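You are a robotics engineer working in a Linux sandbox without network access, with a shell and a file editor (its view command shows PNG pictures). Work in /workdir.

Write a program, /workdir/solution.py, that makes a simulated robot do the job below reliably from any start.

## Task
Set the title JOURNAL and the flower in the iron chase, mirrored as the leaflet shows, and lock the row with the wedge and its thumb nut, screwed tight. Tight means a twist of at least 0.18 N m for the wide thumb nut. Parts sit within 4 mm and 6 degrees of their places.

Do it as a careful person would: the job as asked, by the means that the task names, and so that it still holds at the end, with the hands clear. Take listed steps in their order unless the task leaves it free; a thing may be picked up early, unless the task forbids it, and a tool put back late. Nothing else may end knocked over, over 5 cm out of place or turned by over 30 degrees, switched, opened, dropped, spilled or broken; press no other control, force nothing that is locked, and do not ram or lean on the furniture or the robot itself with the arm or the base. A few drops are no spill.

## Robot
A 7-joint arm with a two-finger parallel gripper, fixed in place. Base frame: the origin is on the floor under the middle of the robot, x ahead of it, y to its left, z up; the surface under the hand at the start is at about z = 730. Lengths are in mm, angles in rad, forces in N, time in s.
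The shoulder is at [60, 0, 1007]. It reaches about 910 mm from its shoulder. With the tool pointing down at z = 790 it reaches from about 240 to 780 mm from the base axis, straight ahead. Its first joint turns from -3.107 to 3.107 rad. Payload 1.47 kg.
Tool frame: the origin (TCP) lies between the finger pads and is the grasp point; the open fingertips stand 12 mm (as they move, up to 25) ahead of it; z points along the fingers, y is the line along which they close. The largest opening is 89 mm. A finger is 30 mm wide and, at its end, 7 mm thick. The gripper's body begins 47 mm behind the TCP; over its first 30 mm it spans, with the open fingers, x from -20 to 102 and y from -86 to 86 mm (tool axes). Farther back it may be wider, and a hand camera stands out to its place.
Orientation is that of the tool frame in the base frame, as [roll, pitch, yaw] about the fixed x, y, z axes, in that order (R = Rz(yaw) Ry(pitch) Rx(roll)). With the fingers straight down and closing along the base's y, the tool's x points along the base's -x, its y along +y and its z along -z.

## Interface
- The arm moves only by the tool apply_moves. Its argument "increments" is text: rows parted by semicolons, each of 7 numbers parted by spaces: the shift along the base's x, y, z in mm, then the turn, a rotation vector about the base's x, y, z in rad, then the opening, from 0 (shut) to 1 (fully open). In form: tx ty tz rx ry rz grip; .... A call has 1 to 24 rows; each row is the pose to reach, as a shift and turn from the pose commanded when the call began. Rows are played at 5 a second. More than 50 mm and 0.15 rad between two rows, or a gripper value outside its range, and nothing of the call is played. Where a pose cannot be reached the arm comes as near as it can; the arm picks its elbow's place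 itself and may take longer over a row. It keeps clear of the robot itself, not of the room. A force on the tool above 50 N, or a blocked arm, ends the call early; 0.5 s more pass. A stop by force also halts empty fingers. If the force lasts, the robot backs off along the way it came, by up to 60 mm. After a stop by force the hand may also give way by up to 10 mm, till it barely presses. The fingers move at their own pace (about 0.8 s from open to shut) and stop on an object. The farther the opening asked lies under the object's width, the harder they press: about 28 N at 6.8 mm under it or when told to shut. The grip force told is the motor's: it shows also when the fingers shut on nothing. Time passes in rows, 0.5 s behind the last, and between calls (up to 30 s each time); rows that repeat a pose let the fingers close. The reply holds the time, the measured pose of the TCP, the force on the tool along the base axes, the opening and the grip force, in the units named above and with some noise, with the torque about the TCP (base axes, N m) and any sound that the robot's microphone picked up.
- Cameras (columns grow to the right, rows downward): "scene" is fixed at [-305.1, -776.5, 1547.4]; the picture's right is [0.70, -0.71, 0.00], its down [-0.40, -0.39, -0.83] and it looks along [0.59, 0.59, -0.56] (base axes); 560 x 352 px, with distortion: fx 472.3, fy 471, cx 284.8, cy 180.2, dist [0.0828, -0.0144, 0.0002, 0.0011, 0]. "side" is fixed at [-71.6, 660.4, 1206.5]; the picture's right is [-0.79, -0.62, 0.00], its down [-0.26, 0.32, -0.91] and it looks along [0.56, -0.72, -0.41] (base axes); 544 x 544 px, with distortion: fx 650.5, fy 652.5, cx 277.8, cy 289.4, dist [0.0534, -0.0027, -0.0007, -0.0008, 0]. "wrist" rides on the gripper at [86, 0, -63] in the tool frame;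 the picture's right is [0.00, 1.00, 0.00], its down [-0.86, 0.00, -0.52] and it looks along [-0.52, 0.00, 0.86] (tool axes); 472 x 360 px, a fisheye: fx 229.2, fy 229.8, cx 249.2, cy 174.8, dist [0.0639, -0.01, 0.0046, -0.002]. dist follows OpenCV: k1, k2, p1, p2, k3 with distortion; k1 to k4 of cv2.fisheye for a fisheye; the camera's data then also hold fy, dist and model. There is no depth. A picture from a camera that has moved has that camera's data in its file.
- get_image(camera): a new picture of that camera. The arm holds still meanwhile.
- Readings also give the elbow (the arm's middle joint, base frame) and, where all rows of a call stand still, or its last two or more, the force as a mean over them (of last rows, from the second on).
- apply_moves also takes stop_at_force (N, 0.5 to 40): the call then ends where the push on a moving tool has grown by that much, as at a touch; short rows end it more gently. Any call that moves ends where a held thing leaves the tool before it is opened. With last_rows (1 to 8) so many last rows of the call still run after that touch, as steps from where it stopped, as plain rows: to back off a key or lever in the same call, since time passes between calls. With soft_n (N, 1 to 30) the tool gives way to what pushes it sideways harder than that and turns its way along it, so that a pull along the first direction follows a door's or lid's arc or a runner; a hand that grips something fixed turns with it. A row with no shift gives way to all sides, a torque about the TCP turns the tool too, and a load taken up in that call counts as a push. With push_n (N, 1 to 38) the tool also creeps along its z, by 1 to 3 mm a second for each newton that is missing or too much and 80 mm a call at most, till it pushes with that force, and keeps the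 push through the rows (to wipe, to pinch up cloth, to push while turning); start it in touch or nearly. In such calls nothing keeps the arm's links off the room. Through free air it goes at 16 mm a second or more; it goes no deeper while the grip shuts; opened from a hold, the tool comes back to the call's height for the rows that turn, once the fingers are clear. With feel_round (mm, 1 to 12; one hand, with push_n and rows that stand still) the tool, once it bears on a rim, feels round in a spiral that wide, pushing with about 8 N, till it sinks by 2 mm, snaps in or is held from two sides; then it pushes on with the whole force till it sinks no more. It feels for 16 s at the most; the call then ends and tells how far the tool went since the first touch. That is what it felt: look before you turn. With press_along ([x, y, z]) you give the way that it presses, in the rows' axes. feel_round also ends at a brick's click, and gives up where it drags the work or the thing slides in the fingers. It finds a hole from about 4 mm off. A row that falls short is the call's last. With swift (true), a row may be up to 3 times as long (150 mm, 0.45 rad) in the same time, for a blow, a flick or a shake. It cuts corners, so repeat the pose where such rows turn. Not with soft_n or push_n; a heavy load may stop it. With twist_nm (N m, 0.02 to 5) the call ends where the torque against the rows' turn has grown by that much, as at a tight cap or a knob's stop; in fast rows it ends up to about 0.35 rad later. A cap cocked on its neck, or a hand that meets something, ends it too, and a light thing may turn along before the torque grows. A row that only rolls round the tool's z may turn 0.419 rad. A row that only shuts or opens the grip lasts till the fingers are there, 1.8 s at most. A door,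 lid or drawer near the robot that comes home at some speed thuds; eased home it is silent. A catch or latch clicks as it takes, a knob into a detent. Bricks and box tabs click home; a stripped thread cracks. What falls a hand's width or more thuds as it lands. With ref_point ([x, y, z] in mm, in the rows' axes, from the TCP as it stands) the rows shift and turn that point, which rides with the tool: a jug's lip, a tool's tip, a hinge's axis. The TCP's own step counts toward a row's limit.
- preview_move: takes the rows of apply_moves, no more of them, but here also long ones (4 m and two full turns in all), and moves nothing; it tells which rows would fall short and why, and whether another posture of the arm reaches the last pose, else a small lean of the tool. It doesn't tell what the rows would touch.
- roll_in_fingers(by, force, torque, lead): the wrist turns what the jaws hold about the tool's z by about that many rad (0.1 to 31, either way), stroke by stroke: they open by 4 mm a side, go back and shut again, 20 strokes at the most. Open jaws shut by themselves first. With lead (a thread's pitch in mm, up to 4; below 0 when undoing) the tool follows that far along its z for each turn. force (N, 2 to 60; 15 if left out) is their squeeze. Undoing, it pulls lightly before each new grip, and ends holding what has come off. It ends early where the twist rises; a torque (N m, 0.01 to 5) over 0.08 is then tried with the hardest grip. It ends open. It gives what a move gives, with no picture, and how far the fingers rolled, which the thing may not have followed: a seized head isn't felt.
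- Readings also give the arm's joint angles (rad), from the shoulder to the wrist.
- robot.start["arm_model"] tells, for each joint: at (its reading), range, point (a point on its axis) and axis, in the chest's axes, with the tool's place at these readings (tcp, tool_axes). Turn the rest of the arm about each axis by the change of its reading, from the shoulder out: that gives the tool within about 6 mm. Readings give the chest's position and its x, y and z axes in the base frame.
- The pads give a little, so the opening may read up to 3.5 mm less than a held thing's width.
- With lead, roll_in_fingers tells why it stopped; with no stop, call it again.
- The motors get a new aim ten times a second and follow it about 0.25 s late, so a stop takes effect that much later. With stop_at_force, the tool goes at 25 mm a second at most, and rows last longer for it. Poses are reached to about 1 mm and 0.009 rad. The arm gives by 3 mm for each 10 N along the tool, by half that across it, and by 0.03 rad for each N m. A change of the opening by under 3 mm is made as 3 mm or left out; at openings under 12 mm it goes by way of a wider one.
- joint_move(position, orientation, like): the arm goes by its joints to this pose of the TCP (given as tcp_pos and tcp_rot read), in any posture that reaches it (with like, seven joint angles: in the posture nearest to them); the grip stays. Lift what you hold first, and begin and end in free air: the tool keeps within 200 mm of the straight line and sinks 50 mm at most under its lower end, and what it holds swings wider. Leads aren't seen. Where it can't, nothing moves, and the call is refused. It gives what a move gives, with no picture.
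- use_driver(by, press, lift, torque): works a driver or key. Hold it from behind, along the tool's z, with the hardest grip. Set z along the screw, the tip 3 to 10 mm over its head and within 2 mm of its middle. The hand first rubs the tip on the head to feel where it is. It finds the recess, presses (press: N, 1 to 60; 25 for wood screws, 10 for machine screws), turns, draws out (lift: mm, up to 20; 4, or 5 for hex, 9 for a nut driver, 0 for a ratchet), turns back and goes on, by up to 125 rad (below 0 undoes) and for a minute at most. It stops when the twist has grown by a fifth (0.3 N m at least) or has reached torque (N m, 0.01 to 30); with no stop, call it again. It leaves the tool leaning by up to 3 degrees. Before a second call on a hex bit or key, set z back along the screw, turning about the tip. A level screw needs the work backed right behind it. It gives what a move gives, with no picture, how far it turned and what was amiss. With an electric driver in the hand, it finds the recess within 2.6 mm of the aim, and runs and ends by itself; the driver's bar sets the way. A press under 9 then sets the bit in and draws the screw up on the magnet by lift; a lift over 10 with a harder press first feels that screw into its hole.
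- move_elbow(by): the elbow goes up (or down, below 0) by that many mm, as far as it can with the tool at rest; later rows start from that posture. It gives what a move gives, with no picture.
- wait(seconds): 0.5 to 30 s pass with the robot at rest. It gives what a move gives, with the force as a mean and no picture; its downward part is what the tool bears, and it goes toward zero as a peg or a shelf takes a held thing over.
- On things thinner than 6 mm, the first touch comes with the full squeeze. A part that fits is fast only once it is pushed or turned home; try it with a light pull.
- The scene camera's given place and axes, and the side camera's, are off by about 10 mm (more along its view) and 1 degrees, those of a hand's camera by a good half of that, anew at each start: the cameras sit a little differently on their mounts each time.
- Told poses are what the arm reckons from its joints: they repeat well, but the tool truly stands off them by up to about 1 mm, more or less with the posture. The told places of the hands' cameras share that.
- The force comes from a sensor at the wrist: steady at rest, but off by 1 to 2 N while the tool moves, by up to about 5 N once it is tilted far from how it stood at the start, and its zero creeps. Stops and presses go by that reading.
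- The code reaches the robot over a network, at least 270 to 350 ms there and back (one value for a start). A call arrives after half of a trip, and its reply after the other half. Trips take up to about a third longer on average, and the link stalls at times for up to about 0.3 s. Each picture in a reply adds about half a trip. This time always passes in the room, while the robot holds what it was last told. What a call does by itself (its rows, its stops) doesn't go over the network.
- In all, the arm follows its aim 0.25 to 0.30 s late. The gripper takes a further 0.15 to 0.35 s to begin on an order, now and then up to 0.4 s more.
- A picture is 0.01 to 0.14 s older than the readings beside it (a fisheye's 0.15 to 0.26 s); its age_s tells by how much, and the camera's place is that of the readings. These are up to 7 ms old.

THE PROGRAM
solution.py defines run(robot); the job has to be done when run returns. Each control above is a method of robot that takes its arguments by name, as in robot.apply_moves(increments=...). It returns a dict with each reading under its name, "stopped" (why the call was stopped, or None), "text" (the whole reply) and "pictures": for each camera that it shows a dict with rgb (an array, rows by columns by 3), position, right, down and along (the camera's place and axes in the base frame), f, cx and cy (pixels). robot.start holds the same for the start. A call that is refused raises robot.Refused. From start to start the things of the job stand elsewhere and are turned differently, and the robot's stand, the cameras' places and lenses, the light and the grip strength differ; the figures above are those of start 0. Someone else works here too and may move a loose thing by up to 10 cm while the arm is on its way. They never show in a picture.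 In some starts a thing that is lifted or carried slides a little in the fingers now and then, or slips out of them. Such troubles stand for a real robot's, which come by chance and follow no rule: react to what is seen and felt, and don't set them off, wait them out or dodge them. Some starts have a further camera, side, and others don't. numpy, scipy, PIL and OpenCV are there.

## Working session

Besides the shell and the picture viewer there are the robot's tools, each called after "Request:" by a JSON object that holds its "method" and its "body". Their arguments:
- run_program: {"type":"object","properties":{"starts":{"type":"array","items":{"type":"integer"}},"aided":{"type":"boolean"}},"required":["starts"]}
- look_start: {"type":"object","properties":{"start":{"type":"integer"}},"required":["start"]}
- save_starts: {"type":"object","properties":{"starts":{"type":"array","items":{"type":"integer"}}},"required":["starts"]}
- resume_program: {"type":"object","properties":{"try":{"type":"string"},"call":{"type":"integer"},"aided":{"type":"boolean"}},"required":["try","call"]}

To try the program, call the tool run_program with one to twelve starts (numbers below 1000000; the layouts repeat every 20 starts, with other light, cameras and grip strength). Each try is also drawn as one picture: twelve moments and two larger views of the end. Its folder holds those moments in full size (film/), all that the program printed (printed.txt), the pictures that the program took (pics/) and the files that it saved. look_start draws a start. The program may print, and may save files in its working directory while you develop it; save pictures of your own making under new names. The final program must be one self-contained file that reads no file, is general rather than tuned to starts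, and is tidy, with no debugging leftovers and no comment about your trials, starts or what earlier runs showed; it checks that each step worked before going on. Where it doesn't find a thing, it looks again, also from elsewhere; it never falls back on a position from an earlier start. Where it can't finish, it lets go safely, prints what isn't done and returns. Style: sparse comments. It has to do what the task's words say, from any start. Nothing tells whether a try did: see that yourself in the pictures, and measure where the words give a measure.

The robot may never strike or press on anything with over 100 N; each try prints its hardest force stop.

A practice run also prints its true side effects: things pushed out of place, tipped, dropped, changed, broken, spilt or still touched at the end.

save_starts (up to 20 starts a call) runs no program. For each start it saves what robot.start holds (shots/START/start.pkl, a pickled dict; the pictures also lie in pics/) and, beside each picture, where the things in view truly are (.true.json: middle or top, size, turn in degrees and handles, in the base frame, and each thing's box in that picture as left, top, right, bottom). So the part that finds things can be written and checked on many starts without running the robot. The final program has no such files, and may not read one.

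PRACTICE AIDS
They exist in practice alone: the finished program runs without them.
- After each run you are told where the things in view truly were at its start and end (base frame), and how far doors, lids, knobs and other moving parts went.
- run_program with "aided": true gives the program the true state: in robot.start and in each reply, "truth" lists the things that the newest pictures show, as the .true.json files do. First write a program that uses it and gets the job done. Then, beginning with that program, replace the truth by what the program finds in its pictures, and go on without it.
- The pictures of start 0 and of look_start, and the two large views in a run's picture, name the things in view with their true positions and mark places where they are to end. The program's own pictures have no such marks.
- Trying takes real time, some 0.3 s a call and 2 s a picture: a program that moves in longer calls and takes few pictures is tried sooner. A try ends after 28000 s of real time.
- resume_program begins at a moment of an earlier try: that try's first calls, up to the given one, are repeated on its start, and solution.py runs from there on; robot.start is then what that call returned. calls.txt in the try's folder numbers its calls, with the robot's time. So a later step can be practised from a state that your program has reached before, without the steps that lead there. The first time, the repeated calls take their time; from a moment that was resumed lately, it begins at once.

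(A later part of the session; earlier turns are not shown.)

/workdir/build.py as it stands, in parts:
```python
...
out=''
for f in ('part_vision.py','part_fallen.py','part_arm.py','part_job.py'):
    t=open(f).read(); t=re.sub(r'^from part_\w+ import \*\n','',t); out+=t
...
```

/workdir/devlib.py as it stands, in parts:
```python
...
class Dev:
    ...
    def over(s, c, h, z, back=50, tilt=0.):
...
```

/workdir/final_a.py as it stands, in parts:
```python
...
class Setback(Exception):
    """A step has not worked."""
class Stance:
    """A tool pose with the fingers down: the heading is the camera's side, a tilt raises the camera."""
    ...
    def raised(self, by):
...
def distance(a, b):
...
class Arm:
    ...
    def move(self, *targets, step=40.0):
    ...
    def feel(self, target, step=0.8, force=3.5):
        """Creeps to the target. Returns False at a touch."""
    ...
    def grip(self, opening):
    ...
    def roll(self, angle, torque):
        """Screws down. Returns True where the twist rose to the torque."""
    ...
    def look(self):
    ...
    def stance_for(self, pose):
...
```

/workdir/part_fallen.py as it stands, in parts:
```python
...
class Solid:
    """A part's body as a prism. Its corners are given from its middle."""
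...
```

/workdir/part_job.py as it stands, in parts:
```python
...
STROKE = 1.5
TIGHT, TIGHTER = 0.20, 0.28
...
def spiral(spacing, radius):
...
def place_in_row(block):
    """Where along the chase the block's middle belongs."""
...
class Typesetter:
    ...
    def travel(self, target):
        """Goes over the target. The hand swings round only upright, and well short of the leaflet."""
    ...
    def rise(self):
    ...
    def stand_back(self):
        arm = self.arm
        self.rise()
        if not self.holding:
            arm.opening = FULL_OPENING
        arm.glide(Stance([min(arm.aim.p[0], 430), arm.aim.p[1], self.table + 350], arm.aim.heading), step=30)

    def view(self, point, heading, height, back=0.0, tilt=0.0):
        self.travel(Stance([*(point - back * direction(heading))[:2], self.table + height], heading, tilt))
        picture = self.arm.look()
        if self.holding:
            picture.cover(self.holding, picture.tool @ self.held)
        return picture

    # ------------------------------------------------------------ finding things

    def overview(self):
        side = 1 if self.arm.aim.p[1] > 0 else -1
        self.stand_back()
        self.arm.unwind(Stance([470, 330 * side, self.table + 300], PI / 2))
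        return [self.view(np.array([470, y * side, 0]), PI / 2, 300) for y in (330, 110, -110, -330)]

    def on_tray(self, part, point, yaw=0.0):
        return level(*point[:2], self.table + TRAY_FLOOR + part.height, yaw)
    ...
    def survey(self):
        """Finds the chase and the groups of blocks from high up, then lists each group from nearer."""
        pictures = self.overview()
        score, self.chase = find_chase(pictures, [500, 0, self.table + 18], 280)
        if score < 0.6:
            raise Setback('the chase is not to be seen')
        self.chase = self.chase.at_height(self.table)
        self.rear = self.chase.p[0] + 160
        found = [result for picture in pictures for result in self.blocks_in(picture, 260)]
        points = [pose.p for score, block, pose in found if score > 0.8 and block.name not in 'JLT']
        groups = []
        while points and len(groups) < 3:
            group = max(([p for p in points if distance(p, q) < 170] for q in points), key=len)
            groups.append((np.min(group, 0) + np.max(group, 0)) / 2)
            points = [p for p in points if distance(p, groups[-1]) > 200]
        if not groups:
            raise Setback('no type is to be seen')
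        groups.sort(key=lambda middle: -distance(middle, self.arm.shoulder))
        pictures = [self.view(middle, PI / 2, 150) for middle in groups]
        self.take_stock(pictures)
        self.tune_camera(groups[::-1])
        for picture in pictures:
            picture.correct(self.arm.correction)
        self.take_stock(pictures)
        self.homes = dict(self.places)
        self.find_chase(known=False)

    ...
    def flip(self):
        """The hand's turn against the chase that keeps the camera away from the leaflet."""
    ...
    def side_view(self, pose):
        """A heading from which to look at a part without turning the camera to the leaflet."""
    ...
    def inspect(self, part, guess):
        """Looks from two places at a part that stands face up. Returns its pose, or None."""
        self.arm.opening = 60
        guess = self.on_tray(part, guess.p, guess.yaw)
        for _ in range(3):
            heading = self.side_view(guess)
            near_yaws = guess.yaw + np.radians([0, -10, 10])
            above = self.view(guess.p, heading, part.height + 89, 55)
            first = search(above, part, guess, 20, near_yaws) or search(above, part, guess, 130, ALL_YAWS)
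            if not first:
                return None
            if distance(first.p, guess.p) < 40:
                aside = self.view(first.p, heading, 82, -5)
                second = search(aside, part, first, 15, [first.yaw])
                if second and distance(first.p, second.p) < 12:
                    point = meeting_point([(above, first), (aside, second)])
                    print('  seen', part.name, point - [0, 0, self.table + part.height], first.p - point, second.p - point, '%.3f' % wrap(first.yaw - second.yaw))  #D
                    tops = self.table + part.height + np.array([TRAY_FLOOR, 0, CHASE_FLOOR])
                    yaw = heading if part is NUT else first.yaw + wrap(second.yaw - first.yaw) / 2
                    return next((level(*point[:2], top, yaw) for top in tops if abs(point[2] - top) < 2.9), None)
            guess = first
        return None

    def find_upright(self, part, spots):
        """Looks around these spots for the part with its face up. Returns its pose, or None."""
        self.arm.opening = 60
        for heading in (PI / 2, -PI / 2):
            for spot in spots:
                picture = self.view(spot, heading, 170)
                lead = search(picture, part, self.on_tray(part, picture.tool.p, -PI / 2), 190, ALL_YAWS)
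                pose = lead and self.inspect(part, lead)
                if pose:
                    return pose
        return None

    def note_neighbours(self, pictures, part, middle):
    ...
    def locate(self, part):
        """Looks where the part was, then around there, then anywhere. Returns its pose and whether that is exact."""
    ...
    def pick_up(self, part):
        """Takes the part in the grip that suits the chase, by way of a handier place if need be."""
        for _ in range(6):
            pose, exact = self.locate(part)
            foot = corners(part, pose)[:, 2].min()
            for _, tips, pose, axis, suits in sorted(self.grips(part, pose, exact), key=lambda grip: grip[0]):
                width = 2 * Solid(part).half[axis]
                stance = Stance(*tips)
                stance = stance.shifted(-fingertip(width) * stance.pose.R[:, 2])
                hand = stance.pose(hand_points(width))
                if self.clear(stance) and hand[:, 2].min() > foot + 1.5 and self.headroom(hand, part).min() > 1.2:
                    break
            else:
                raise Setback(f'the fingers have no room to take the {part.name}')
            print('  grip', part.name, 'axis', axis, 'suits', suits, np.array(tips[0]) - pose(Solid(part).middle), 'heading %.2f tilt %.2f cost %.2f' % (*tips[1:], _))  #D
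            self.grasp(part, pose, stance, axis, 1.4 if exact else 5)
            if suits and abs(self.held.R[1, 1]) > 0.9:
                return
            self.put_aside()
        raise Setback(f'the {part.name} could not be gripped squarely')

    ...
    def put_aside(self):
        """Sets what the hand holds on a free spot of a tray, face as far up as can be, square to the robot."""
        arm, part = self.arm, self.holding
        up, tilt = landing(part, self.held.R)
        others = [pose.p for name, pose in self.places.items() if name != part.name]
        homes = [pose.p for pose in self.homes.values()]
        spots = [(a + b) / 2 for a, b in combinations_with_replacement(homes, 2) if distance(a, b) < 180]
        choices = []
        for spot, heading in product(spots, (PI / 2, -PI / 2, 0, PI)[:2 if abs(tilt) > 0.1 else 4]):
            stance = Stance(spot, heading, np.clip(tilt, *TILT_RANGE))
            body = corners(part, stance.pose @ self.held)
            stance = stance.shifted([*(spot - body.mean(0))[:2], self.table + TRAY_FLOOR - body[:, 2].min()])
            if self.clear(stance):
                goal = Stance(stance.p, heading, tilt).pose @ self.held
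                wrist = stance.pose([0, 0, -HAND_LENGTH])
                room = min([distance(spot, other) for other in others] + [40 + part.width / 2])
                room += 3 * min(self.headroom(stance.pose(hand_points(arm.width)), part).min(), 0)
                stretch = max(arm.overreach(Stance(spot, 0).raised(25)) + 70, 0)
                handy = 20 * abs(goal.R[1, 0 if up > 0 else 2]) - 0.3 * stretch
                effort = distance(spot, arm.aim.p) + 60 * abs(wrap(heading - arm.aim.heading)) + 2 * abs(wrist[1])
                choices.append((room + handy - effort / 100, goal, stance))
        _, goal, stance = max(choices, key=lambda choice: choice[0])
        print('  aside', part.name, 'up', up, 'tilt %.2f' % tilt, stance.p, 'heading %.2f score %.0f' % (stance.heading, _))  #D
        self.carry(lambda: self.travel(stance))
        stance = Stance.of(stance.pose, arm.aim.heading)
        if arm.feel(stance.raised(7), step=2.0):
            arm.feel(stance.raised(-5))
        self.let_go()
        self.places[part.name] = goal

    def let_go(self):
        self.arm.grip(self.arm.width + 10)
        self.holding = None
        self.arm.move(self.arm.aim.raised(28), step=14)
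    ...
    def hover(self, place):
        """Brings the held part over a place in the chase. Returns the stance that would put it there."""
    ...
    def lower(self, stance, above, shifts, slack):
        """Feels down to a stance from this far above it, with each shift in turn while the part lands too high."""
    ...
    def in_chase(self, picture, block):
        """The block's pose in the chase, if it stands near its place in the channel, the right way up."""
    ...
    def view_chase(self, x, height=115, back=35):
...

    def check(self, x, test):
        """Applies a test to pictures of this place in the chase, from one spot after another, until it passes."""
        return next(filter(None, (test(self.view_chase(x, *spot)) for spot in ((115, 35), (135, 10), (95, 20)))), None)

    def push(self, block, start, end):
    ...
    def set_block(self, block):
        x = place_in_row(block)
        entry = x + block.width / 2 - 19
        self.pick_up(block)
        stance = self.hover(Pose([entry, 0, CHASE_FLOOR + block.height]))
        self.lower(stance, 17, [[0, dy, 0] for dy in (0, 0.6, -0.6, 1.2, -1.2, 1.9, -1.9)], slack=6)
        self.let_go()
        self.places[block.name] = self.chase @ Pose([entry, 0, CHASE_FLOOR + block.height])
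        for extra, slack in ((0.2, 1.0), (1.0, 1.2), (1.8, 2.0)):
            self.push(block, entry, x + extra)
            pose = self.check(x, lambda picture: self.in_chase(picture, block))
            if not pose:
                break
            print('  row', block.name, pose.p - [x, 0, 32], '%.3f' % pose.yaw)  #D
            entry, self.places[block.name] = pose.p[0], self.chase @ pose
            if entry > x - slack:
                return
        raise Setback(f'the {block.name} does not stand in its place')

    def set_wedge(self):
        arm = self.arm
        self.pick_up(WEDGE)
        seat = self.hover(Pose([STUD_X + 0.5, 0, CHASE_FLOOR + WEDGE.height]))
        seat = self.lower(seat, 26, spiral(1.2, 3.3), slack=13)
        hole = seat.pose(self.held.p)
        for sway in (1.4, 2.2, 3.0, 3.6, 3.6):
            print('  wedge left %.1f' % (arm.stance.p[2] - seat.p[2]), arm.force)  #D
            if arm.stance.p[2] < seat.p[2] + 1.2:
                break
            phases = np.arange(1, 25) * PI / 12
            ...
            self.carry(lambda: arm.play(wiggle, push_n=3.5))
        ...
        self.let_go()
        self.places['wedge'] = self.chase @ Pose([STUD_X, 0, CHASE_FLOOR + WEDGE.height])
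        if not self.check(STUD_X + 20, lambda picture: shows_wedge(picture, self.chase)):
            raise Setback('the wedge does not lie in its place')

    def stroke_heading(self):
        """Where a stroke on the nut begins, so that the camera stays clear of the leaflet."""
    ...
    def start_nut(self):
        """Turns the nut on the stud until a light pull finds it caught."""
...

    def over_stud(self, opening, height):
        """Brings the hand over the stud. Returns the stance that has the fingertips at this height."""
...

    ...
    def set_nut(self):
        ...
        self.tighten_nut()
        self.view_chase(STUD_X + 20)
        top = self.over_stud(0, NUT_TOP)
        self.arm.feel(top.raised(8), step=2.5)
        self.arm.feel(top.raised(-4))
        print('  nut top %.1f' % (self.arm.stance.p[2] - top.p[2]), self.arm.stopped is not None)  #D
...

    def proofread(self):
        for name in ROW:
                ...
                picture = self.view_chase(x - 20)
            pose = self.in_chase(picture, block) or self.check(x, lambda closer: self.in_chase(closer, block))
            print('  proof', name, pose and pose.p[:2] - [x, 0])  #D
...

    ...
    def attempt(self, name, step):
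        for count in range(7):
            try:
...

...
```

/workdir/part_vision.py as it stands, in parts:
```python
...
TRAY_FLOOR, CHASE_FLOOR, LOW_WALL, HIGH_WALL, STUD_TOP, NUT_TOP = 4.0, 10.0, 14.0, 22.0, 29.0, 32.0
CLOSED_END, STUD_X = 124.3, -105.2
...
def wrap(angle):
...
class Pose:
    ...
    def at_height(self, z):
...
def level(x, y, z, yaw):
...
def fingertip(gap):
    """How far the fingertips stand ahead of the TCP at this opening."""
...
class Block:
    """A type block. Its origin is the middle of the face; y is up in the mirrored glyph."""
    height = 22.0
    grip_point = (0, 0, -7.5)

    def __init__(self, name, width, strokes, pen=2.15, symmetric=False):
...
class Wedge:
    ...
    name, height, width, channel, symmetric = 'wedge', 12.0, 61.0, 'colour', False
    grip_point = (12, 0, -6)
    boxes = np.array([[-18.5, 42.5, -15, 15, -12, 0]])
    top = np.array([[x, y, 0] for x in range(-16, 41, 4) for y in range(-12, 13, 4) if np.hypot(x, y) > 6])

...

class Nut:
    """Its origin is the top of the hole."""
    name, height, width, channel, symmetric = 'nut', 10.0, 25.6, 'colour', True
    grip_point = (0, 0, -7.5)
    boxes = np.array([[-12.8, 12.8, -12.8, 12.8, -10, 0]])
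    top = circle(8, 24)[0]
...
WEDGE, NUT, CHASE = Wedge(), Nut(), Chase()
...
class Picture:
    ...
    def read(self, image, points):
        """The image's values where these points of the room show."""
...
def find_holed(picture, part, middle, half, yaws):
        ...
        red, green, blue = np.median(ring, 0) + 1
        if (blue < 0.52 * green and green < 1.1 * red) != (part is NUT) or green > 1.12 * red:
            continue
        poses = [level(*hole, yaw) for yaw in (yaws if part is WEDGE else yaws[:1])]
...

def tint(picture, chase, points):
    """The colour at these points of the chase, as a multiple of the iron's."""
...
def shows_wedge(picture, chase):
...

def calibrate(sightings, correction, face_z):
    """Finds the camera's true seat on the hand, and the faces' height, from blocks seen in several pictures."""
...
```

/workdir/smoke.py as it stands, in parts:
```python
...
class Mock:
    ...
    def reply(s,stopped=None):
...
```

```bash
cd /workdir; for r in runs/0{22,23,24,25,26,31,32}*; do [ -f $r/trace.txt ] && echo ${r:5} $(grep '^  held' $r/trace.txt | tr -d '[]' | awk '{printf "%s:%.1f ", substr($2,1,1),$5}') '|' $(grep LOST $r/trace.txt | awk '{print $3}') '|' $(grep 'gripped wedge' $r/trace.txt | sed -E 's/.* p \[[^,]*, [^,]*, ([0-9.]*)\].* w ([0-9.]* [0-9.]*) .*/\1 \2/'); done; awk '$1>=235 && $1<=238' runs/032_start55/all.txt | cut -c1-260;  awk '$1>=222 && $1<=225' runs/032_start59/all.txt | cut -c1-260
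```

```text
022_start12 J:-0.5 O:-0.1 U:-0.3 R:-0.1 N:-1.1 A:0.4 L:-1.6 f:-1.4 w:-0.2 n:-0.1 | | 763.8 29.9 27.8
023_start1 J:-0.1 O:-0.4 U:-0.3 R:-0.8 N:0.0 A:-0.5 L:-0.8 f:-0.3 w:-1.0 n:-0.4 | | 765.7 30.0 25.1
023_start13 J:2.4 O:-1.0 U:-0.5 R:-1.0 N:-1.9 A:3.4 L:-0.5 f:-0.6 w:-0.8 n:-0.7 | | 763.3 29.9 27.6
023_start16 J:-0.7 O:2.2 U:-0.7 R:-0.7 N:-0.6 A:-0.4 L:-1.7 f:-1.0 w:-0.8 n:-0.5 | | 763.8 30.0 24.9
023_start17 J:-0.7 O:-0.1 U:-0.2 R:0.1 N:-0.1 A:-0.2 L:-0.0 f:-0.6 w:-0.3 n:0.3 | | 763.9 30.0 22.2
023_start18 J:2.5 O:0.5 U:-0.2 R:2.5 N:1.2 A:-0.0 L:1.4 f:-0.3 w:-0.3 n:-0.3 | | 765.7 30.1 26.8
023_start19 J:2.0 O:0.5 U:-1.0 R:-0.1 N:-0.4 A:-0.5 L:0.1 f:-0.0 w:-0.1 n:0.1 | | 765.4 30.0 27.8
023_start2 J:-0.9 O:-0.7 U:-0.4 R:-1.0 N:-1.3 A:0.4 L:-0.7 f:0.2 w:-0.6 n:0.4 n:0.2 n:0.3 n:0.4 | | 764.6 30.0 27.8
023_start5 J:-0.2 O:0.0 U:-0.4 R:0.6 N:0.2 A:-0.3 L:-0.1 f:0.5 w:0.1 n:0.5 | | 764.5 30.0 28.0
023_start7 J:-0.8 O:-0.5 U:0.0 R:0.7 N:0.5 A:-0.6 L:-0.3 f:-0.0 w:-0.9 n:-0.5 | | 762.7 29.9 25.9
023_start8 J:-0.4 O:-0.4 U:0.7 R:0.0 N:-0.4 A:-0.4 L:0.4 f:0.4 w:-1.6 w:-0.8 n:-0.3 | | 764.5 30.1 28.0 765.2 30.1 28.0
023_start9 J:3.9 O:2.6 | U |
024_start2 | | 764.9 30.0 28.2
025_start18 | | 766.0 30.1 26.5
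026_start9 U:0.1 | |
031_start42 J:-0.2 O:1.5 U:1.3 R:-0.4 N:-0.0 A:0.5 L:-0.1 | L flower |
031_start43 J:0.4 O:-0.2 U:0.0 R:-0.7 N:-0.6 A:-1.2 L:-0.0 | J R |
031_start46 J:-0.1 O:-0.6 U:-0.1 R:-0.5 N:0.2 A:0.2 L:-0.5 f:-1.1 w:0.4 n:-0.3 | | 766.8 30.0 27.8
031_start47 J:1.7 O:0.3 U:-0.2 R:-0.1 N:3.1 A:-0.0 L:-0.3 f:-0.2 w:-0.2 n:-0.4 | | 765.0 30.1 20.7
031_start48 J:-0.9 O:-0.0 U:-0.2 R:0.8 N:-0.0 A:0.6 L:-0.1 f:-0.4 w:0.4 n:-0.4 | | 765.2 29.9 21.3
031_start49 J:0.3 O:0.1 U:0.3 R:0.0 N:0.3 A:-0.0 L:0.9 f:-0.1 w:-0.8 n:-0.0 | | 765.6 29.9 28.1
031_start50 J:-0.4 O:-1.2 U:-0.4 R:0.3 N:-0.9 A:-0.2 L:0.5 f:-0.1 w:-0.9 n:0.2 | | 765.3 30.0 24.9
031_start51 J:-0.9 O:0.7 U:0.1 R:0.2 N:-0.3 A:-0.3 L:0.5 f:0.7 w:0.7 n:-0.1 | | 768.0 29.9 28.0
032_start42 J:-0.6 O:-0.4 U:0.5 R:1.0 N:3.4 A:0.7 L:0.4 f:-0.2 w:2.7 n:0.4 | wedge | 764.0 30.0 19.8 765.0 30.0 19.8
032_start43 J:-0.5 O:-0.4 U:-0.6 R:-1.3 N:-1.4 A:-0.5 L:-0.5 f:-1.1 w:1.2 n:0.3 | | 764.8 30.1 28.4
032_start52 J:-0.3 O:-0.3 U:0.3 R:0.1 N:0.3 A:-0.5 L:-0.5 f:-0.0 w:-0.5 n:-0.5 | | 763.3 30.0 27.9
032_start53 J:-1.2 O:-1.3 U:-0.8 R:-0.2 N:-1.7 A:-0.7 L:0.5 f:-0.3 w:-0.7 n:-1.9 | | 764.4 29.9 27.7
032_start54 J:-0.6 O:2.2 U:3.0 R:-0.9 N:0.4 A:-0.2 L:-1.1 f:2.8 w:2.5 n:-0.9 | | 763.6 30.0 27.7
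032_start55 J:-0.3 O:0.3 U:-1.2 R:-0.6 N:-0.6 A:-0.1 L:1.0 f:0.2 | wedge wedge | 765.7 30.0 27.8 765.9 0.0 22.7 761.0 30.0 27.8 766.1 0.0 21.9 766.0 0.0 21.9 766.0 0.0 22.0
032_start56 J:-0.2 O:3.2 U:-0.7 R:3.6 N:-0.1 A:-0.8 L:0.7 f:-0.3 w:0.3 n:0.1 | | 765.3 29.9 28.2
032_start57 J:-0.9 O:-1.0 U:-0.0 R:0.1 N:-0.5 A:0.3 L:0.2 f:0.1 w:-0.2 n:0.1 | | 765.0 30.0 27.7
032_start58 J:1.8 O:0.1 U:0.1 R:0.1 N:1.4 A:-1.6 L:2.6 f:0.1 w:-1.7 n:0.1 | nut nut nut nut nut nut | 764.1 29.9 23.2
032_start59 J:-0.1 O:-0.4 U:1.3 R:1.1 N:-0.7 A:0.1 L:1.2 f:0.2 w:-2.2 n:0.6 | wedge wedge wedge | 765.4 30.0 20.8 760.9 57.5 20.2 762.2 30.0 21.0 783.9 61.2 21.0 765.7 30.0 20.6
235 apply_moves {'stop_at_force': 4} 563.9 [422.5, 287.7, 765.4] [-3.138, -0.002, 1.431] F [0.2, -0.2, 0.3] T [0.03, 0.03, 0.0] w 42.4 0.0 [2.791, -0.635, -2.117, 2.217, -0.831, 0.75, -0.183] 
236 apply_moves {} 566.0 [422.6, 287.7, 765.7] [-3.138, -0.002, 1.431] F [0.0, -0.6, 0.8] T [0.05, 0.0, 0.02] w 30.0 27.8 [2.789, -0.634, -2.117, 2.215, -0.831, 0.752, -0.183] 
237 apply_moves {} 567.9 [422.0, 287.2, 812.1] [-3.14, -0.002, 1.431] F [-0.1, -0.1, 0.0] T [0.01, -0.01, 0.01] w 30.0 27.6 [2.679, -0.541, -1.972, 2.22, -0.696, 0.824, -0.267] 
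238 apply_moves {} 572.1 [417.4, 122.1, 811.6] [-3.138, 0.0, -0.701] F [0.1, -0.2, -0.1] T [0.03, 0.04, 0.0] w 0.0 22.1 [2.262, 0.051, -1.925, 2.574, 0.091, 0.585, 0.963] stopped in row 18: the held thing left the tool; the commanded pose is now the measured o
222 apply_moves {'stop_at_force': 4} 481.1 [353.0, 320.2, 765.3] [3.141, 0.003, 1.609] F [0.4, -0.4, -0.2] T [0.07, 0.05, -0.01] w 42.0 0.0 [0.323, 0.3, 0.485, 2.374, -0.283, 0.52, -0.571] 
223 apply_moves {} 483.2 [353.0, 320.2, 765.4] [3.141, 0.003, 1.609] F [0.4, -0.7, -0.2] T [0.1, 0.05, 0.0] w 30.0 20.8 [0.323, 0.3, 0.485, 2.374, -0.284, 0.52, -0.571] 
224 apply_moves {} 485.0 [352.3, 320.1, 811.9] [3.141, 0.003, 1.609] F [0.1, -0.3, -0.3] T [0.05, 0.02, -0.01] w 30.0 21.2 [0.278, 0.168, 0.552, 2.367, -0.148, 0.641, -0.667] 
225 apply_moves {} 488.0 [351.7, 92.6, 811.9] [3.138, -0.003, 2.726] F [0.6, -0.4, -0.8] T [0.06, 0.09, 0.0] w 0.0 16.4 [0.054, -0.257, 0.274, 2.813, 0.136, 0.581, -2.522] stopped in row 12: the held thing left the tool; the commanded pose is now the measured 
```

```bash
cd /workdir; cp part_job.py part_job_v2.py; cp part_vision.py part_vision_v2.py; python3 - <<'E'
import re
t=open('part_vision.py').read()
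a=t.index('def tint('); b=t.index('def calibrate(')
t=t[:a]+t[b:]
t=t.replace("""        if (blue < 0.52 * green and green < 1.1 * red) != (part is NUT) or green > 1.12 * red:
""","""        brass = blue < 0.52 * green and green < 1.1 * red or min(red, green) > 215
        if brass != (part is NUT) or green > 1.12 * red:
""")
t=t.replace("""    height = 22.0
    grip_point = (0, 0, -7.5)
""","""    height = 22.0
    grip_point, touch_point = (0, 0, -7.5), (0, 0, 1)
""")
t=t.replace("    grip_point = (12, 0, -6)\n","    grip_point, touch_point = (12, 0, -6.5), (23, 0, 0)\n")
t=t.replace("""'colour', True
    grip_point = (0, 0, -7.5)
""","""'colour', True
    grip_point, touch_point = (0, 0, -7.5), (0, 0, 0)
""")
open('part_vision.py','w').write(t)

t=open('part_job.py').read()
def rep(a,b):
    global t
    assert t.count(a)==1,a
    t=t.replace(a,b)
rep("if score < 0.6:\n            raise Setback('the chase is not to be seen')","if score < 0.45:\n            raise Setback('the chase is not to be seen')")
rep('''    # ------------------------------------------------------------ finding things
''','''    def over(self, tips, heading, opening):
        """Brings the hand over a point. Returns the stance that has the fingertips there."""
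        stance = Stance(tips, heading).raised(fingertip(opening))
        self.arm.opening = opening
        self.travel(stance)
        self.arm.look()
        return self.arm.stance_for(stance.pose)

    def touch(self, point, heading):
        """Feels for a surface with the shut fingers. Returns how far above the point it lies."""
        arm = self.arm
        stance = self.over(point, heading, 0)
        if arm.feel(stance.raised(10), step=2.5):
            arm.feel(stance.raised(-9))
        height = arm.stance.p[2] - stance.p[2] - 0.3
        print('  touch %.1f' % height)  #D
        self.rise()
        return height

    # ------------------------------------------------------------ finding things
''')
rep('''                    tops = self.table + part.height + np.array([TRAY_FLOOR, 0, CHASE_FLOOR])
                    yaw = heading if part is NUT else first.yaw + wrap(second.yaw - first.yaw) / 2
                    return next((level(*point[:2], top, yaw) for top in tops if abs(point[2] - top) < 2.9), None)
            guess = first
        return None
''','''                    yaw = heading if part is NUT else first.yaw + wrap(second.yaw - first.yaw) / 2
                    return self.grounded(part, level(*point, yaw))
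            guess = first
        return None

    def grounded(self, part, pose):
        """Puts a pose on the floor that bears the part, or returns None. Away from its home, a touch decides."""
        floors = self.table + part.height + np.array([TRAY_FLOOR, 0, CHASE_FLOOR])
        home, z = self.homes.get(part.name), pose.p[2]
        if home and distance(home.p, pose.p) < 10 and abs(z - floors[0]) < 2.9:
            return pose.at_height(floors[0])
        if abs(floors[:2] - z).min() < 3.5:
            heading = self.side_view(pose)
            z += self.touch(pose(part.touch_point), heading)
        floor = floors[abs(floors - z).argmin()]
        return pose.at_height(floor) if abs(floor - z) < 2.9 else None
''')
rep("""            heading = self.side_view(pose)
            z += self.touch(pose(part.touch_point), heading)
""","""            z += self.touch(pose(part.touch_point), self.side_view(pose))
""")
rep('''            pose, exact = self.locate(part)
            foot''','''            pose, exact = self.locate(part)
            if part is NUT and distance(pose(Solid(NUT).middle), self.chase([STUD_X, 0, 0])) < 4:
                self.nut_is_on = True
                raise Setback('the nut is on the stud already')
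            foot''')
rep('''    def check(self, x, test):
        """Applies a test to pictures of this place in the chase, from one spot after another, until it passes."""
        return next(filter(None, (test(self.view_chase(x, *spot)) for spot in ((115, 35), (135, 10), (95, 20)))), None)
''','''    def find_in_row(self, block):
        """Looks at the block's place from one spot after another. Returns its pose in the chase, or None."""
        pictures = (self.view_chase(place_in_row(block), *spot) for spot in ((115, 35), (135, 10), (95, 20)))
        return next(filter(None, (self.in_chase(picture, block) for picture in pictures)), None)
''')
rep("pose = self.check(x, lambda picture: self.in_chase(picture, block))","pose = self.find_in_row(block)")
rep("self.check(x, lambda closer: self.in_chase(closer, block))","self.find_in_row(block)")
rep('''        self.places['wedge'] = self.chase @ Pose([STUD_X, 0, CHASE_FLOOR + WEDGE.height])
        if not self.check(STUD_X + 20, lambda picture: shows_wedge(picture, self.chase)):
''','''        self.view_chase(STUD_X + 20)
        pose = self.places['wedge'] = self.chase.at_height(self.table) @ Pose([STUD_X, 0, CHASE_FLOOR + WEDGE.height])
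        if not -4 < self.touch(pose(WEDGE.touch_point), self.chase.yaw + self.flip()) < 2.6:
''')
rep('''        self.let_go()
        self.view_chase(STUD_X + 20)
        pose = self.places['wedge'] = self.chase.at_height(self.table) @ Pose([STUD_X, 0, CHASE_FLOOR + WEDGE.height])
        if not -4 < self.touch(pose(WEDGE.touch_point), self.chase.yaw + self.flip()) < 2.6:
''','''        self.let_go()
        self.places['wedge'] = self.chase @ place
        self.view_chase(STUD_X + 20)
        top = self.chase.at_height(self.table)(place(WEDGE.touch_point))
        if not -4 < self.touch(top, self.chase.yaw + self.flip()) < 2.6:
''')
rep('''        arm = self.arm
        self.pick_up(WEDGE)
        seat = self.hover(Pose([STUD_X + 0.5, 0, CHASE_FLOOR + WEDGE.height]))
        seat = self.lower(seat, 26, spiral(1.2, 3.3), slack=13)
''','''        arm, place = self.arm, Pose([STUD_X + 0.5, 0, CHASE_FLOOR + WEDGE.height])
        self.pick_up(WEDGE)
        seat = self.lower(self.hover(place), 26, spiral(1.2, 3.3), slack=13)
''')
a=t.index('    def over_stud('); b=t.index('    def proofread(')
t=t[:a]+'''    def on_stud(self, height):
        """Takes a fresh look at the chase. Returns the point of the stud's axis at this height."""
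        self.view_chase(STUD_X + 20)
        return self.chase.at_height(self.table)([STUD_X, 0, height])

    def tighten_nut(self):
        arm = self.arm
        stance = self.over(self.on_stud(NUT_TOP - 7), self.stroke_heading(), NUT.width + 12)
        if arm.feel(stance, step=1.5):
            arm.grip(0)
        R.say('nut felt')  #D
        self.nut_is_on = abs(arm.width - NUT.width) < 2.5
        arm.grip(NUT.width + 12)
        if not self.nut_is_on:
            raise Setback('the nut is not felt on the stud')
        for _ in range(32):
            arm.move(stance)
            if arm.roll(STROKE, TIGHT):
                break
        else:
            raise Setback('the nut does not come tight')
        R.say('tight after %d' % _)  #D
        arm.move(stance)
        arm.roll(STROKE, TIGHTER)
        R.say('tighter')  #D
        arm.move(arm.aim.raised(30), step=12)

    def set_nut(self):
        if not self.nut_is_on:
            self.start_nut()
        self.tighten_nut()
        if not -4 < self.touch(self.on_stud(NUT_TOP), self.stroke_heading()) < 2.8:
            raise Setback('the nut is not down on the wedge')

'''+t[b:]
rep("for count in range(7):","for count in range(9):")
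open('part_job.py','w').write(t)
E
cat smoke.py | head -60; grep -h 'wedge left' runs/0{22,23,24,25,28,31,32}*/trace.txt | awk '{print $3}' | tr '\n' ' '
```

```text
"""kinematic mock with logged pictures: catches plain coding errors"""
import pickle, runpy, sys, os, numpy as np, time
from scipy.spatial.transform import Rotation as Ro
run=sys.argv[1] if len(sys.argv)>1 else '018_start6'; limit=float(sys.argv[2]) if len(sys.argv)>2 else 150
L=pickle.load(open(f'/workdir/runs/{run}/log.pkl','rb')); st=pickle.load(open(f'/workdir/shots/{int(run.split("start")[1])%20}/start.pkl','rb'))
class Stop(BaseException): pass
class Mock:
    class Refused(Exception): pass
    def __init__(s):
        s.start=st; s.p=np.array(st['tcp_pos']); s.R=Ro.from_euler('xyz',st['tcp_rot']); s.w=88.; s.t0=time.time(); s.k=0; s.rolls=0
    def reply(s,stopped=None):
        if time.time()-s.t0>limit: raise Stop
        M=s.R.as_matrix(); j7=(np.arctan2(s.p[1],s.p[0])-np.arctan2(M[0,1],-M[1,1])+np.pi)%(2*np.pi)-np.pi
        return dict(st,tcp_pos=list(s.p.round(1)),tcp_rot=list(s.R.as_euler('xyz').round(3)),gripper_width=s.w,stopped=stopped,text='',pictures={},**{'joint angles':[0,0,0,1.9,0,1.2,j7]})
    def apply_moves(s,increments,**o):
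        rows=np.array([r.split() for r in increments.split(';')],float); assert len(rows)<=24 and np.isfinite(rows).all()
        d=np.diff(np.vstack([np.zeros(7),rows]),axis=0); assert np.linalg.norm(d[:,:3],axis=1).max()<=50,'step'; assert np.linalg.norm(d[:,3:6],axis=1).max()<=.42,'turn'
        r=rows[-1]; s.p=s.p+r[:3]; s.R=Ro.from_rotvec(r[3:6])*s.R
        w=r[6]*89
        if w>0: s.w=w
        elif s.w>31: s.w=(30. if s.p[2]>762.5 else 25.7) if s.p[2]<785 and abs(r[:3]).sum()==0 else 0.
        return s.reply('force' if 'stop_at_force' in o and (0<r[2]<4 and abs(r[:2]).sum()<.1 or r[2]<0 and abs(d[-2,2])<.81 and len(rows)<24) else None)
    def joint_move(s,position,orientation,like=None): s.p=np.array(position); s.R=Ro.from_euler('xyz',orientation); return s.reply()
    def roll_in_fingers(s,**o): s.rolls+=1; s.w=38.; return s.reply('the twist at the wrist rose to the torque asked for' if s.rolls>24 else None)
    def wait(s,seconds): return s.reply()
    def move_elbow(s,by): return s.reply()
    def get_image(s,camera):
        def cost(i):
            o=L[i]['o']; return np.linalg.norm(s.p-o['tcp_pos'])+100*(Ro.from_euler('xyz',o['tcp_rot'])*s.R.inv()).magnitude()+(abs(i-s.k-1))*.7+abs(L[i]['gap']-s.w)/3
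        s.k=min(range(len(L)),key=cost); o=L[s.k]['o']
        if cost(s.k)<15: s.p=np.array(o['tcp_pos']); s.R=Ro.from_euler('xyz',o['tcp_rot'])
        return dict(pictures={'wrist':L[s.k]['pic']},text='')
os.makedirs('/tmp/smoke',exist_ok=True); os.chdir('/tmp/smoke'); os.system('rm -f trace.txt all.txt')
try: runpy.run_path('/workdir/solution.py')['run'](Mock())
except Stop: print('time limit')
-0.0 3.7 -0.6 3.5 -0.4 0.2 6.5 -1.4 -0.3 3.4 -0.4 -0.3 0.3 5.9 -1.9 7.9 7.8 7.8 7.7 7.0 0.2 -0.1 0.5 3.5 -0.1 -0.2 7.8 0.0 0.0 5.0 0.8 0.1 3.9 0.3 0.5 0.4 0.9 4.5 0.2 0.0 -0.4 0.3 
```

```bash
cd /workdir; python3 - <<'E'
t=open('smoke.py').read()
t=t.replace("r=rows[-1]; s.p=s.p+r[:3]","r=rows[-1].copy()\n        if 'stop_at_force' in o and s.w==0 and r[2]<-15 and abs(d[-2,2])<.81:\n            s.p=s.p+[0,0,-10]; return s.reply('force')\n        s.p=s.p+r[:3]")
open('smoke.py','w').write(t)
E
python3 build.py; timeout 500 python3 smoke.py 028_start27 300 | tail -8; grep -E 'touch|nut felt' /tmp/smoke/trace.txt | cut -c1-100
```

```text
1497 lines
wedge: the wedge does not lie in its place
wedge: the wedge does not lie in its place
wedge: the wedge does not lie in its place
wedge: the wedge does not lie in its place
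wedge: the wedge does not lie in its place
wedge: the wedge does not lie in its place
wedge: the wedge does not lie in its place
Not done: wedge, nut, last look
  touch 0.1
  touch 9.5
  touch 9.5
  touch 9.5
  touch -0.3
  touch 9.5
  touch -0.3
  touch 9.5
  touch -0.3
  touch 9.5
  touch -0.3
  touch 9.5
  touch -0.3
  touch 9.5
  touch -0.3
  touch 9.5
```

Request:
{"method": "run_program", "body": {"starts": [55,58,59,60,61,62,63,64], "aided": true}}

```text
start 55: the program ran to its end; ended at 1163 s after 409 calls; force stops 0; side effects: none; picture: runs/033_start55/film.png
truly, at the start (base frame, mm): iron type chase middle [502.0, -14.0, 744.0], turned 18.0 degrees; letter j block middle [551.0, -444.0, 746.0], turned -91.0 degrees; letter o block middle [550.0, 195.0, 746.0], turned -102.0 degrees; letter u block middle [420.0, -318.0, 746.0], turned -92.0 degrees; letter r block middle [567.0, 310.0, 746.0], turned -100.0 degrees; letter n block middle [560.0, -328.0, 746.0], turned -90.0 degrees; letter a block middle [490.0, -323.0, 746.0], turned -91.0 degrees; letter l block middle [497.0, 320.0, 746.0], turned -102.0 degrees; flower ornament block middle [481.0, 205.0, 746.0], turned -96.0 degrees; dark wooden wedge middle [422.0, 289.0, 740.0], turned -98.0 degrees; wide thumb nut middle [413.0, -416.0, 739.0], turned -94.0 degrees; letter e block middle [558.0, 252.0, 746.0], turned -100.0 degrees; green type tray middle [489.0, 262.0, 734.0], turned -98.0 degrees; typesetting leaflet middle [775.0, -128.0, 863.0], turned -89.0 degrees
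truly, at the end (base frame, mm): iron type chase middle [502.0, -14.0, 744.0], turned 17.0 degrees; letter j block middle [612.0, 21.0, 752.0], turned 18.0 degrees; letter o block middle [593.0, 15.0, 752.0], turned 18.0 degrees; letter u block middle [570.0, 8.0, 752.0], turned 18.0 degrees; letter r block middle [549.0, 1.0, 752.0], turned 18.0 degrees; letter n block middle [527.0, -6.0, 752.0], turned 18.0 degrees; letter a block middle [502.0, -14.0, 752.0], turned 18.0 degrees; letter l block middle [481.0, -21.0, 752.0], turned 17.0 degrees; flower ornament block middle [458.0, -28.0, 752.0], turned 17.0 degrees; dark wooden wedge middle [413.0, -42.0, 746.0], turned 17.0 degrees; wide thumb nut middle [402.0, -46.0, 757.0], turned 127.0 degrees; typesetting leaflet middle [775.0, -128.0, 863.0], turned -89.0 degrees; letter e block middle [558.0, 252.0, 746.0], turned -100.0 degrees; green type tray middle [489.0, 262.0, 734.0], turned -98.0 degrees
A: the A slipped from the fingers
wedge: the wedge does not go down between the walls
The row is set and locked.

start 58: the program ran to its end; ended at 977 s after 349 calls; force stops 0; side effects: none; picture: runs/033_start58/film.png
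truly, at the start (base frame, mm): iron type chase middle [409.0, -14.0, 744.0], turned 123.0 degrees; letter j block middle [470.0, -356.0, 746.0], turned -85.0 degrees; letter o block middle [496.0, 225.0, 746.0], turned -84.0 degrees; letter u block middle [326.0, -245.0, 746.0], turned -86.0 degrees; letter r block middle [475.0, 339.0, 746.0], turned -82.0 degrees; letter n block middle [466.0, -240.0, 746.0], turned -84.0 degrees; letter a block middle [396.0, -243.0, 746.0], turned -85.0 degrees; letter l block middle [406.0, 327.0, 746.0], turned -84.0 degrees; flower ornament block middle [427.0, 213.0, 746.0], turned -78.0 degrees; dark wooden wedge middle [345.0, 274.0, 740.0], turned -80.0 degrees; wide thumb nut middle [329.0, -344.0, 739.0], turned -88.0 degrees; typesetting leaflet middle [665.0, -97.0, 863.0], turned -82.0 degrees; letter t block middle [468.0, -298.0, 746.0], turned -84.0 degrees; red type tray middle [398.0, -301.0, 734.0], turned -88.0 degrees; letter e block middle [485.0, 282.0, 746.0], turned -82.0 degrees; green type tray middle [417.0, 270.0, 734.0], turned -80.0 degrees
truly, at the end (base frame, mm): iron type chase middle [409.0, -14.0, 744.0], turned 123.0 degrees; letter j block middle [346.0, 83.0, 752.0], turned 123.0 degrees; letter o block middle [357.0, 66.0, 752.0], turned 123.0 degrees; letter u block middle [370.0, 46.0, 752.0], turned 123.0 degrees; letter r block middle [382.0, 27.0, 752.0], turned 123.0 degrees; letter n block middle [395.0, 8.0, 752.0], turned 123.0 degrees; letter a block middle [409.0, -14.0, 752.0], turned 123.0 degrees; letter l block middle [421.0, -33.0, 752.0], turned 123.0 degrees; flower ornament block middle [434.0, -53.0, 752.0], turned 123.0 degrees; dark wooden wedge middle [460.0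, -92.0, 746.0], turned 123.0 degrees; wide thumb nut middle [466.0, -102.0, 757.0], turned 138.0 degrees; typesetting leaflet middle [665.0, -97.0, 863.0], turned -82.0 degrees; letter t block middle [468.0, -298.0, 746.0], turned -84.0 degrees; red type tray middle [398.0, -301.0, 734.0], turned -88.0 degrees; letter k block middle [400.0, -359.0, 746.0], turned -85.0 degrees
The row is set and locked.

start 59: the program ran to its end; ended at 905 s after 334 calls; force stops 0; side effects: none; picture: runs/033_start59/film.png
truly, at the start (base frame, mm): iron type chase middle [438.0, 54.0, 744.0], turned -23.0 degrees; letter j block middle [505.0, -360.0, 746.0], turned -95.0 degrees; letter o block middle [496.0, 253.0, 746.0], turned -92.0 degrees; letter u block middle [383.0, -226.0, 746.0], turned -96.0 degrees; letter r block middle [492.0, 369.0, 746.0], turned -90.0 degrees; letter n block middle [521.0, -245.0, 746.0], turned -94.0 degrees; letter a block middle [452.0, -235.0, 746.0], turned -95.0 degrees; letter l block middle [422.0, 366.0, 746.0], turned -92.0 degrees; flower ornament block middle [426.0, 250.0, 746.0], turned -86.0 degrees; dark wooden wedge middle [353.0, 323.0, 740.0], turned -88.0 degrees; wide thumb nut middle [369.0, -323.0, 739.0], turned -98.0 degrees; typesetting leaflet middle [710.0, -14.0, 863.0], turned -93.0 degrees; letter e block middle [494.0, 311.0, 746.0], turned -90.0 degrees; green type tray middle [424.0, 308.0, 734.0], turned -88.0 degrees
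truly, at the end (base frame, mm): iron type chase middle [438.0, 53.0, 744.0], turned -23.0 degrees; letter j block middle [544.0, 8.0, 752.0], turned -23.0 degrees; letter o block middle [525.0, 16.0, 752.0], turned -23.0 degrees; letter u block middle [504.0, 25.0, 752.0], turned -23.0 degrees; letter r block middle [483.0, 34.0, 752.0], turned -23.0 degrees; letter n block middle [462.0, 43.0, 752.0], turned -23.0 degrees; letter a block middle [438.0, 53.0, 752.0], turned -23.0 degrees; letter l block middle [417.0, 62.0, 752.0], turned -23.0 degrees; flower ornament block middle [395.0, 70.0, 752.0], turned -23.0 degrees; dark wooden wedge middle [352.0, 89.0, 746.0], turned -23.0 degrees; wide thumb nut middle [341.0, 94.0, 757.0], turned 137.0 degrees; typesetting leaflet middle [710.0, -14.0, 863.0], turned -93.0 degrees; letter e block middle [494.0, 311.0, 746.0], turned -90.0 degrees; green type tray middle [424.0, 308.0, 734.0], turned -88.0 degrees
The row is set and locked.

start 60: the program ran to its end; ended at 947 s after 332 calls; force stops 0; side effects: none; picture: runs/033_start60/film.png
truly, at the start (base frame, mm): iron type chase middle [438.0, -97.0, 744.0], turned -18.0 degrees; letter j block middle [467.0, -383.0, 746.0], turned -91.0 degrees; letter o block middle [499.0, 226.0, 746.0], turned -89.0 degrees; letter u block middle [335.0, -257.0, 746.0], turned -92.0 degrees; letter r block middle [488.0, 342.0, 746.0], turned -87.0 degrees; letter n block middle [475.0, -267.0, 746.0], turned -90.0 degrees; letter a block middle [405.0, -262.0, 746.0], turned -91.0 degrees; letter l block middle [419.0, 336.0, 746.0], turned -89.0 degrees; flower ornament block middle [429.0, 220.0, 746.0], turned -83.0 degrees; dark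 wooden wedge middle [353.0, 289.0, 740.0], turned -85.0 degrees; wide thumb nut middle [328.0, -356.0, 739.0], turned -94.0 degrees; green type tray middle [424.0, 278.0, 734.0], turned -85.0 degrees; letter e block middle [493.0, 284.0, 746.0], turned -87.0 degrees; typesetting leaflet middle [712.0, -32.0, 863.0], turned -88.0 degrees
truly, at the end (base frame, mm): iron type chase middle [438.0, -97.0, 744.0], turned -18.0 degrees; letter j block middle [548.0, -133.0, 752.0], turned -18.0 degrees; letter o block middle [528.0, -127.0, 752.0], turned -18.0 degrees; letter u block middle [506.0, -119.0, 752.0], turned -18.0 degrees; letter r block middle [485.0, -112.0, 752.0], turned -18.0 degrees; letter n block middle [463.0, -105.0, 752.0], turned -18.0 degrees; letter a block middle [438.0, -97.0, 752.0], turned -18.0 degrees; letter l block middle [416.0, -90.0, 752.0], turned -18.0 degrees; flower ornament block middle [394.0, -82.0, 752.0], turned -18.0 degrees; dark wooden wedge middle [349.0, -68.0, 746.0], turned -18.0 degrees; wide thumb nut middle [338.0, -64.0, 757.0], turned 103.0 degrees; typesetting leaflet middle [712.0, -32.0, 863.0], turned -88.0 degrees; letter t block middle [471.0, -325.0, 746.0], turned -90.0 degrees; red type tray middle [401.0, -320.0, 734.0], turned -94.0 degrees; letter k block middle [397.0, -378.0, 746.0], turned -91.0 degrees
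The row is set and locked.

start 61: the program ran to its end; ended at 911 s after 335 calls; force stops 0; side effects: none; picture: runs/033_start61/film.png
truly, at the start (base frame, mm): iron type chase middle [606.0, 67.0, 744.0], turned -33.0 degrees; letter j block middle [668.0, -286.0, 746.0], turned -83.0 degrees; letter o block middle [648.0, 247.0, 746.0], turned -107.0 degrees; letter u block middle [520.0, -180.0, 746.0], turned -84.0 degrees; letter r block middle [674.0, 360.0, 746.0], turned -105.0 degrees; letter n block middle [660.0, -171.0, 746.0], turned -82.0 degrees; letter a block middle [590.0, -176.0, 746.0], turned -83.0 degrees; letter l block middle [606.0, 375.0, 746.0], turned -107.0 degrees; flower ornament block middle [580.0, 262.0, 746.0], turned -101.0 degrees; dark wooden wedge middle [528.0, 351.0, 740.0], turned -103.0 degrees; wide thumb nut middle [527.0, -279.0, 739.0], turned -86.0 degrees; green type tray middle [593.0, 319.0, 734.0], turned -103.0 degrees; letter e block middle [661.0, 303.0, 746.0], turned -105.0 degrees
truly, at the end (base frame, mm): iron type chase middle [606.0, 67.0, 744.0], turned -33.0 degrees; letter j block middle [703.0, 5.0, 752.0], turned -33.0 degrees; letter o block middle [686.0, 16.0, 752.0], turned -33.0 degrees; letter u block middle [666.0, 29.0, 752.0], turned -33.0 degrees; letter r block middle [648.0, 40.0, 752.0], turned -33.0 degrees; letter n block middle [628.0, 53.0, 752.0], turned -33.0 degrees; letter a block middle [606.0, 67.0, 752.0], turned -33.0 degrees; letter l block middle [587.0, 80.0, 752.0], turned -33.0 degrees; flower ornament block middle [567.0, 93.0, 752.0], turned -33.0 degrees; dark wooden wedge middle [528.0, 118.0, 746.0], turned -33.0 degrees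; wide thumb nut middle [518.0, 125.0, 757.0], turned 146.0 degrees
The row is set and locked.

start 62: the program ran to its end; ended at 1089 s after 415 calls; force stops 0; side effects: none; picture: runs/033_start62/film.png
truly, at the start (base frame, mm): iron type chase middle [460.0, -16.0, 744.0], turned -167.0 degrees; letter j block middle [510.0, -309.0, 746.0], turned -96.0 degrees; letter o block middle [509.0, 302.0, 746.0], turned -80.0 degrees; letter u block middle [390.0, -173.0, 746.0], turned -97.0 degrees; letter r block middle [480.0, 414.0, 746.0], turned -78.0 degrees; letter n block middle [529.0, -195.0, 746.0], turned -95.0 degrees; letter a block middle [459.0, -184.0, 746.0], turned -96.0 degrees; letter l block middle [412.0, 397.0, 746.0], turned -80.0 degrees; flower ornament block middle [441.0, 284.0, 746.0], turned -74.0 degrees; dark wooden wedge middle [354.0, 340.0, 740.0], turned -76.0 degrees; wide thumb nut middle [375.0, -270.0, 739.0], turned -99.0 degrees; red type tray middle [450.0, -241.0, 734.0], turned -99.0 degrees; letter t block middle [519.0, -252.0, 746.0], turned -95.0 degrees; typesetting leaflet middle [730.0, 16.0, 863.0], turned -94.0 degrees; letter k block middle [441.0, -298.0, 746.0], turned -96.0 degrees
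truly, at the end (base frame, mm): iron type chase middle [460.0, -17.0, 744.0], turned -167.0 degrees; letter j block middle [348.0, -43.0, 752.0], turned -167.0 degrees; letter o block middle [368.0, -38.0, 752.0], turned -167.0 degrees; letter u block middle [391.0, -33.0, 752.0], turned -167.0 degrees; letter r block middle [412.0, -28.0, 752.0], turned -167.0 degrees; letter n block middle [435.0, -23.0, 752.0], turned -167.0 degrees; letter a block middle [460.0, -17.0, 752.0], turned -167.0 degrees; letter l block middle [483.0, -11.0, 752.0], turned -167.0 degrees; flower ornament block middle [506.0, -7.0, 752.0], turned -167.0 degrees; dark wooden wedge middle [551.0, 4.0, 746.0], turned -167.0 degrees; wide thumb nut middle [563.0, 7.0, 757.0], turned 114.0 degrees; typesetting leaflet middle [730.0, 16.0, 863.0], turned -94.0 degrees; red type tray middle [450.0, -241.0, 734.0], turned -99.0 degrees; letter t block middle [519.0, -252.0, 746.0], turned -95.0 degrees; letter k block middle [441.0, -298.0, 746.0], turned -96.0 degrees
The row is set and locked.

start 63: the program ran to its end; ended at 1008 s after 356 calls; force stops 0; side effects: none; picture: runs/033_start63/film.png
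truly, at the start (base frame, mm): iron type chase middle [488.0, 27.0, 744.0], turned 80.0 degrees; letter j block middle [524.0, -326.0, 746.0], turned -99.0 degrees; letter o block middle [493.0, 284.0, 746.0], turned -112.0 degrees; letter u block middle [410.0, -185.0, 746.0], turned -100.0 degrees; letter r block middle [528.0, 394.0, 746.0], turned -110.0 degrees; letter n block middle [548.0, -213.0, 746.0], turned -98.0 degrees; letter a block middle [479.0, -199.0, 746.0], turned -99.0 degrees; letter l block middle [462.0, 416.0, 746.0], turned -112.0 degrees; flower ornament block middle [426.0, 306.0, 746.0], turned -106.0 degrees; dark wooden wedge middle [383.0, 399.0, 740.0], turned -108.0 degrees; wide thumb nut middle [391.0, -281.0, 739.0], turned -102.0 degrees; red type tray middle [467.0, -255.0, 734.0], turned -102.0 degrees; letter t block middle [536.0, -269.0, 746.0], turned -98.0 degrees; letter k block middle [456.0, -312.0, 746.0], turned -99.0 degrees; typesetting leaflet middle [727.0, 106.0, 863.0], turned -85.0 degrees
truly, at the end (base frame, mm): iron type chase middle [488.0, 26.0, 744.0], turned 80.0 degrees; letter j block middle [508.0, 140.0, 752.0], turned 80.0 degrees; letter o block middle [504.0, 120.0, 752.0], turned 80.0 degrees; letter u block middle [500.0, 97.0, 752.0], turned 80.0 degrees; letter r block middle [496.0, 75.0, 752.0], turned 80.0 degrees; letter n block middle [492.0, 52.0, 752.0], turned 80.0 degrees; letter a block middle [488.0, 27.0, 752.0], turned 80.0 degrees; letter l block middle [484.0, 4.0, 752.0], turned 80.0 degrees; flower ornament block middle [480.0, -19.0, 752.0], turned 80.0 degrees; dark wooden wedge middle [471.0, -66.0, 746.0], turned 80.0 degrees; wide thumb nut middle [469.0,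 -77.0, 757.0], turned 128.0 degrees; typesetting leaflet middle [727.0, 106.0, 863.0], turned -85.0 degrees; red type tray middle [467.0, -255.0, 734.0], turned -102.0 degrees
The row is set and locked.

start 64: the program ran to its end; ended at 983 s after 352 calls; force stops 0; side effects: none; picture: runs/033_start64/film.png
truly, at the start (base frame, mm): iron type chase middle [594.0, -52.0, 744.0], turned 95.0 degrees; letter j block middle [573.0, -428.0, 746.0], turned -86.0 degrees; letter o block middle [626.0, 165.0, 746.0], turned -91.0 degrees; letter u block middle [431.0, -316.0, 746.0], turned -87.0 degrees; letter r block middle [621.0, 281.0, 746.0], turned -89.0 degrees; letter n block middle [571.0, -312.0, 746.0], turned -85.0 degrees; letter a block middle [501.0, -314.0, 746.0], turned -86.0 degrees; letter l block middle [551.0, 278.0, 746.0], turned -91.0 degrees; flower ornament block middle [557.0, 162.0, 746.0], turned -85.0 degrees; dark wooden wedge middle [483.0, 233.0, 740.0], turned -87.0 degrees; wide thumb nut middle [433.0, -414.0, 739.0], turned -89.0 degrees; red type tray middle [502.0, -372.0, 734.0], turned -89.0 degrees; letter k block middle [503.0, -430.0, 746.0], turned -86.0 degrees; letter t block middle [572.0, -370.0, 746.0], turned -85.0 degrees
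truly, at the end (base frame, mm): iron type chase middle [594.0, -52.0, 744.0], turned 94.0 degrees; letter j block middle [585.0, 63.0, 752.0], turned 94.0 degrees; letter o block middle [587.0, 43.0, 752.0], turned 94.0 degrees; letter u block middle [589.0, 19.0, 752.0], turned 94.0 degrees; letter r block middle [590.0, -3.0, 752.0], turned 94.0 degrees; letter n block middle [593.0, -26.0, 752.0], turned 94.0 degrees; letter a block middle [594.0, -52.0, 752.0], turned 94.0 degrees; letter l block middle [596.0, -75.0, 752.0], turned 94.0 degrees; flower ornament block middle [598.0, -98.0, 752.0], turned 94.0 degrees; dark wooden wedge middle [602.0, -145.0, 746.0], turned 95.0 degrees; wide thumb nut middle [603.0, -157.0, 757.0], turned 133.0 degrees
The row is set and locked.
```

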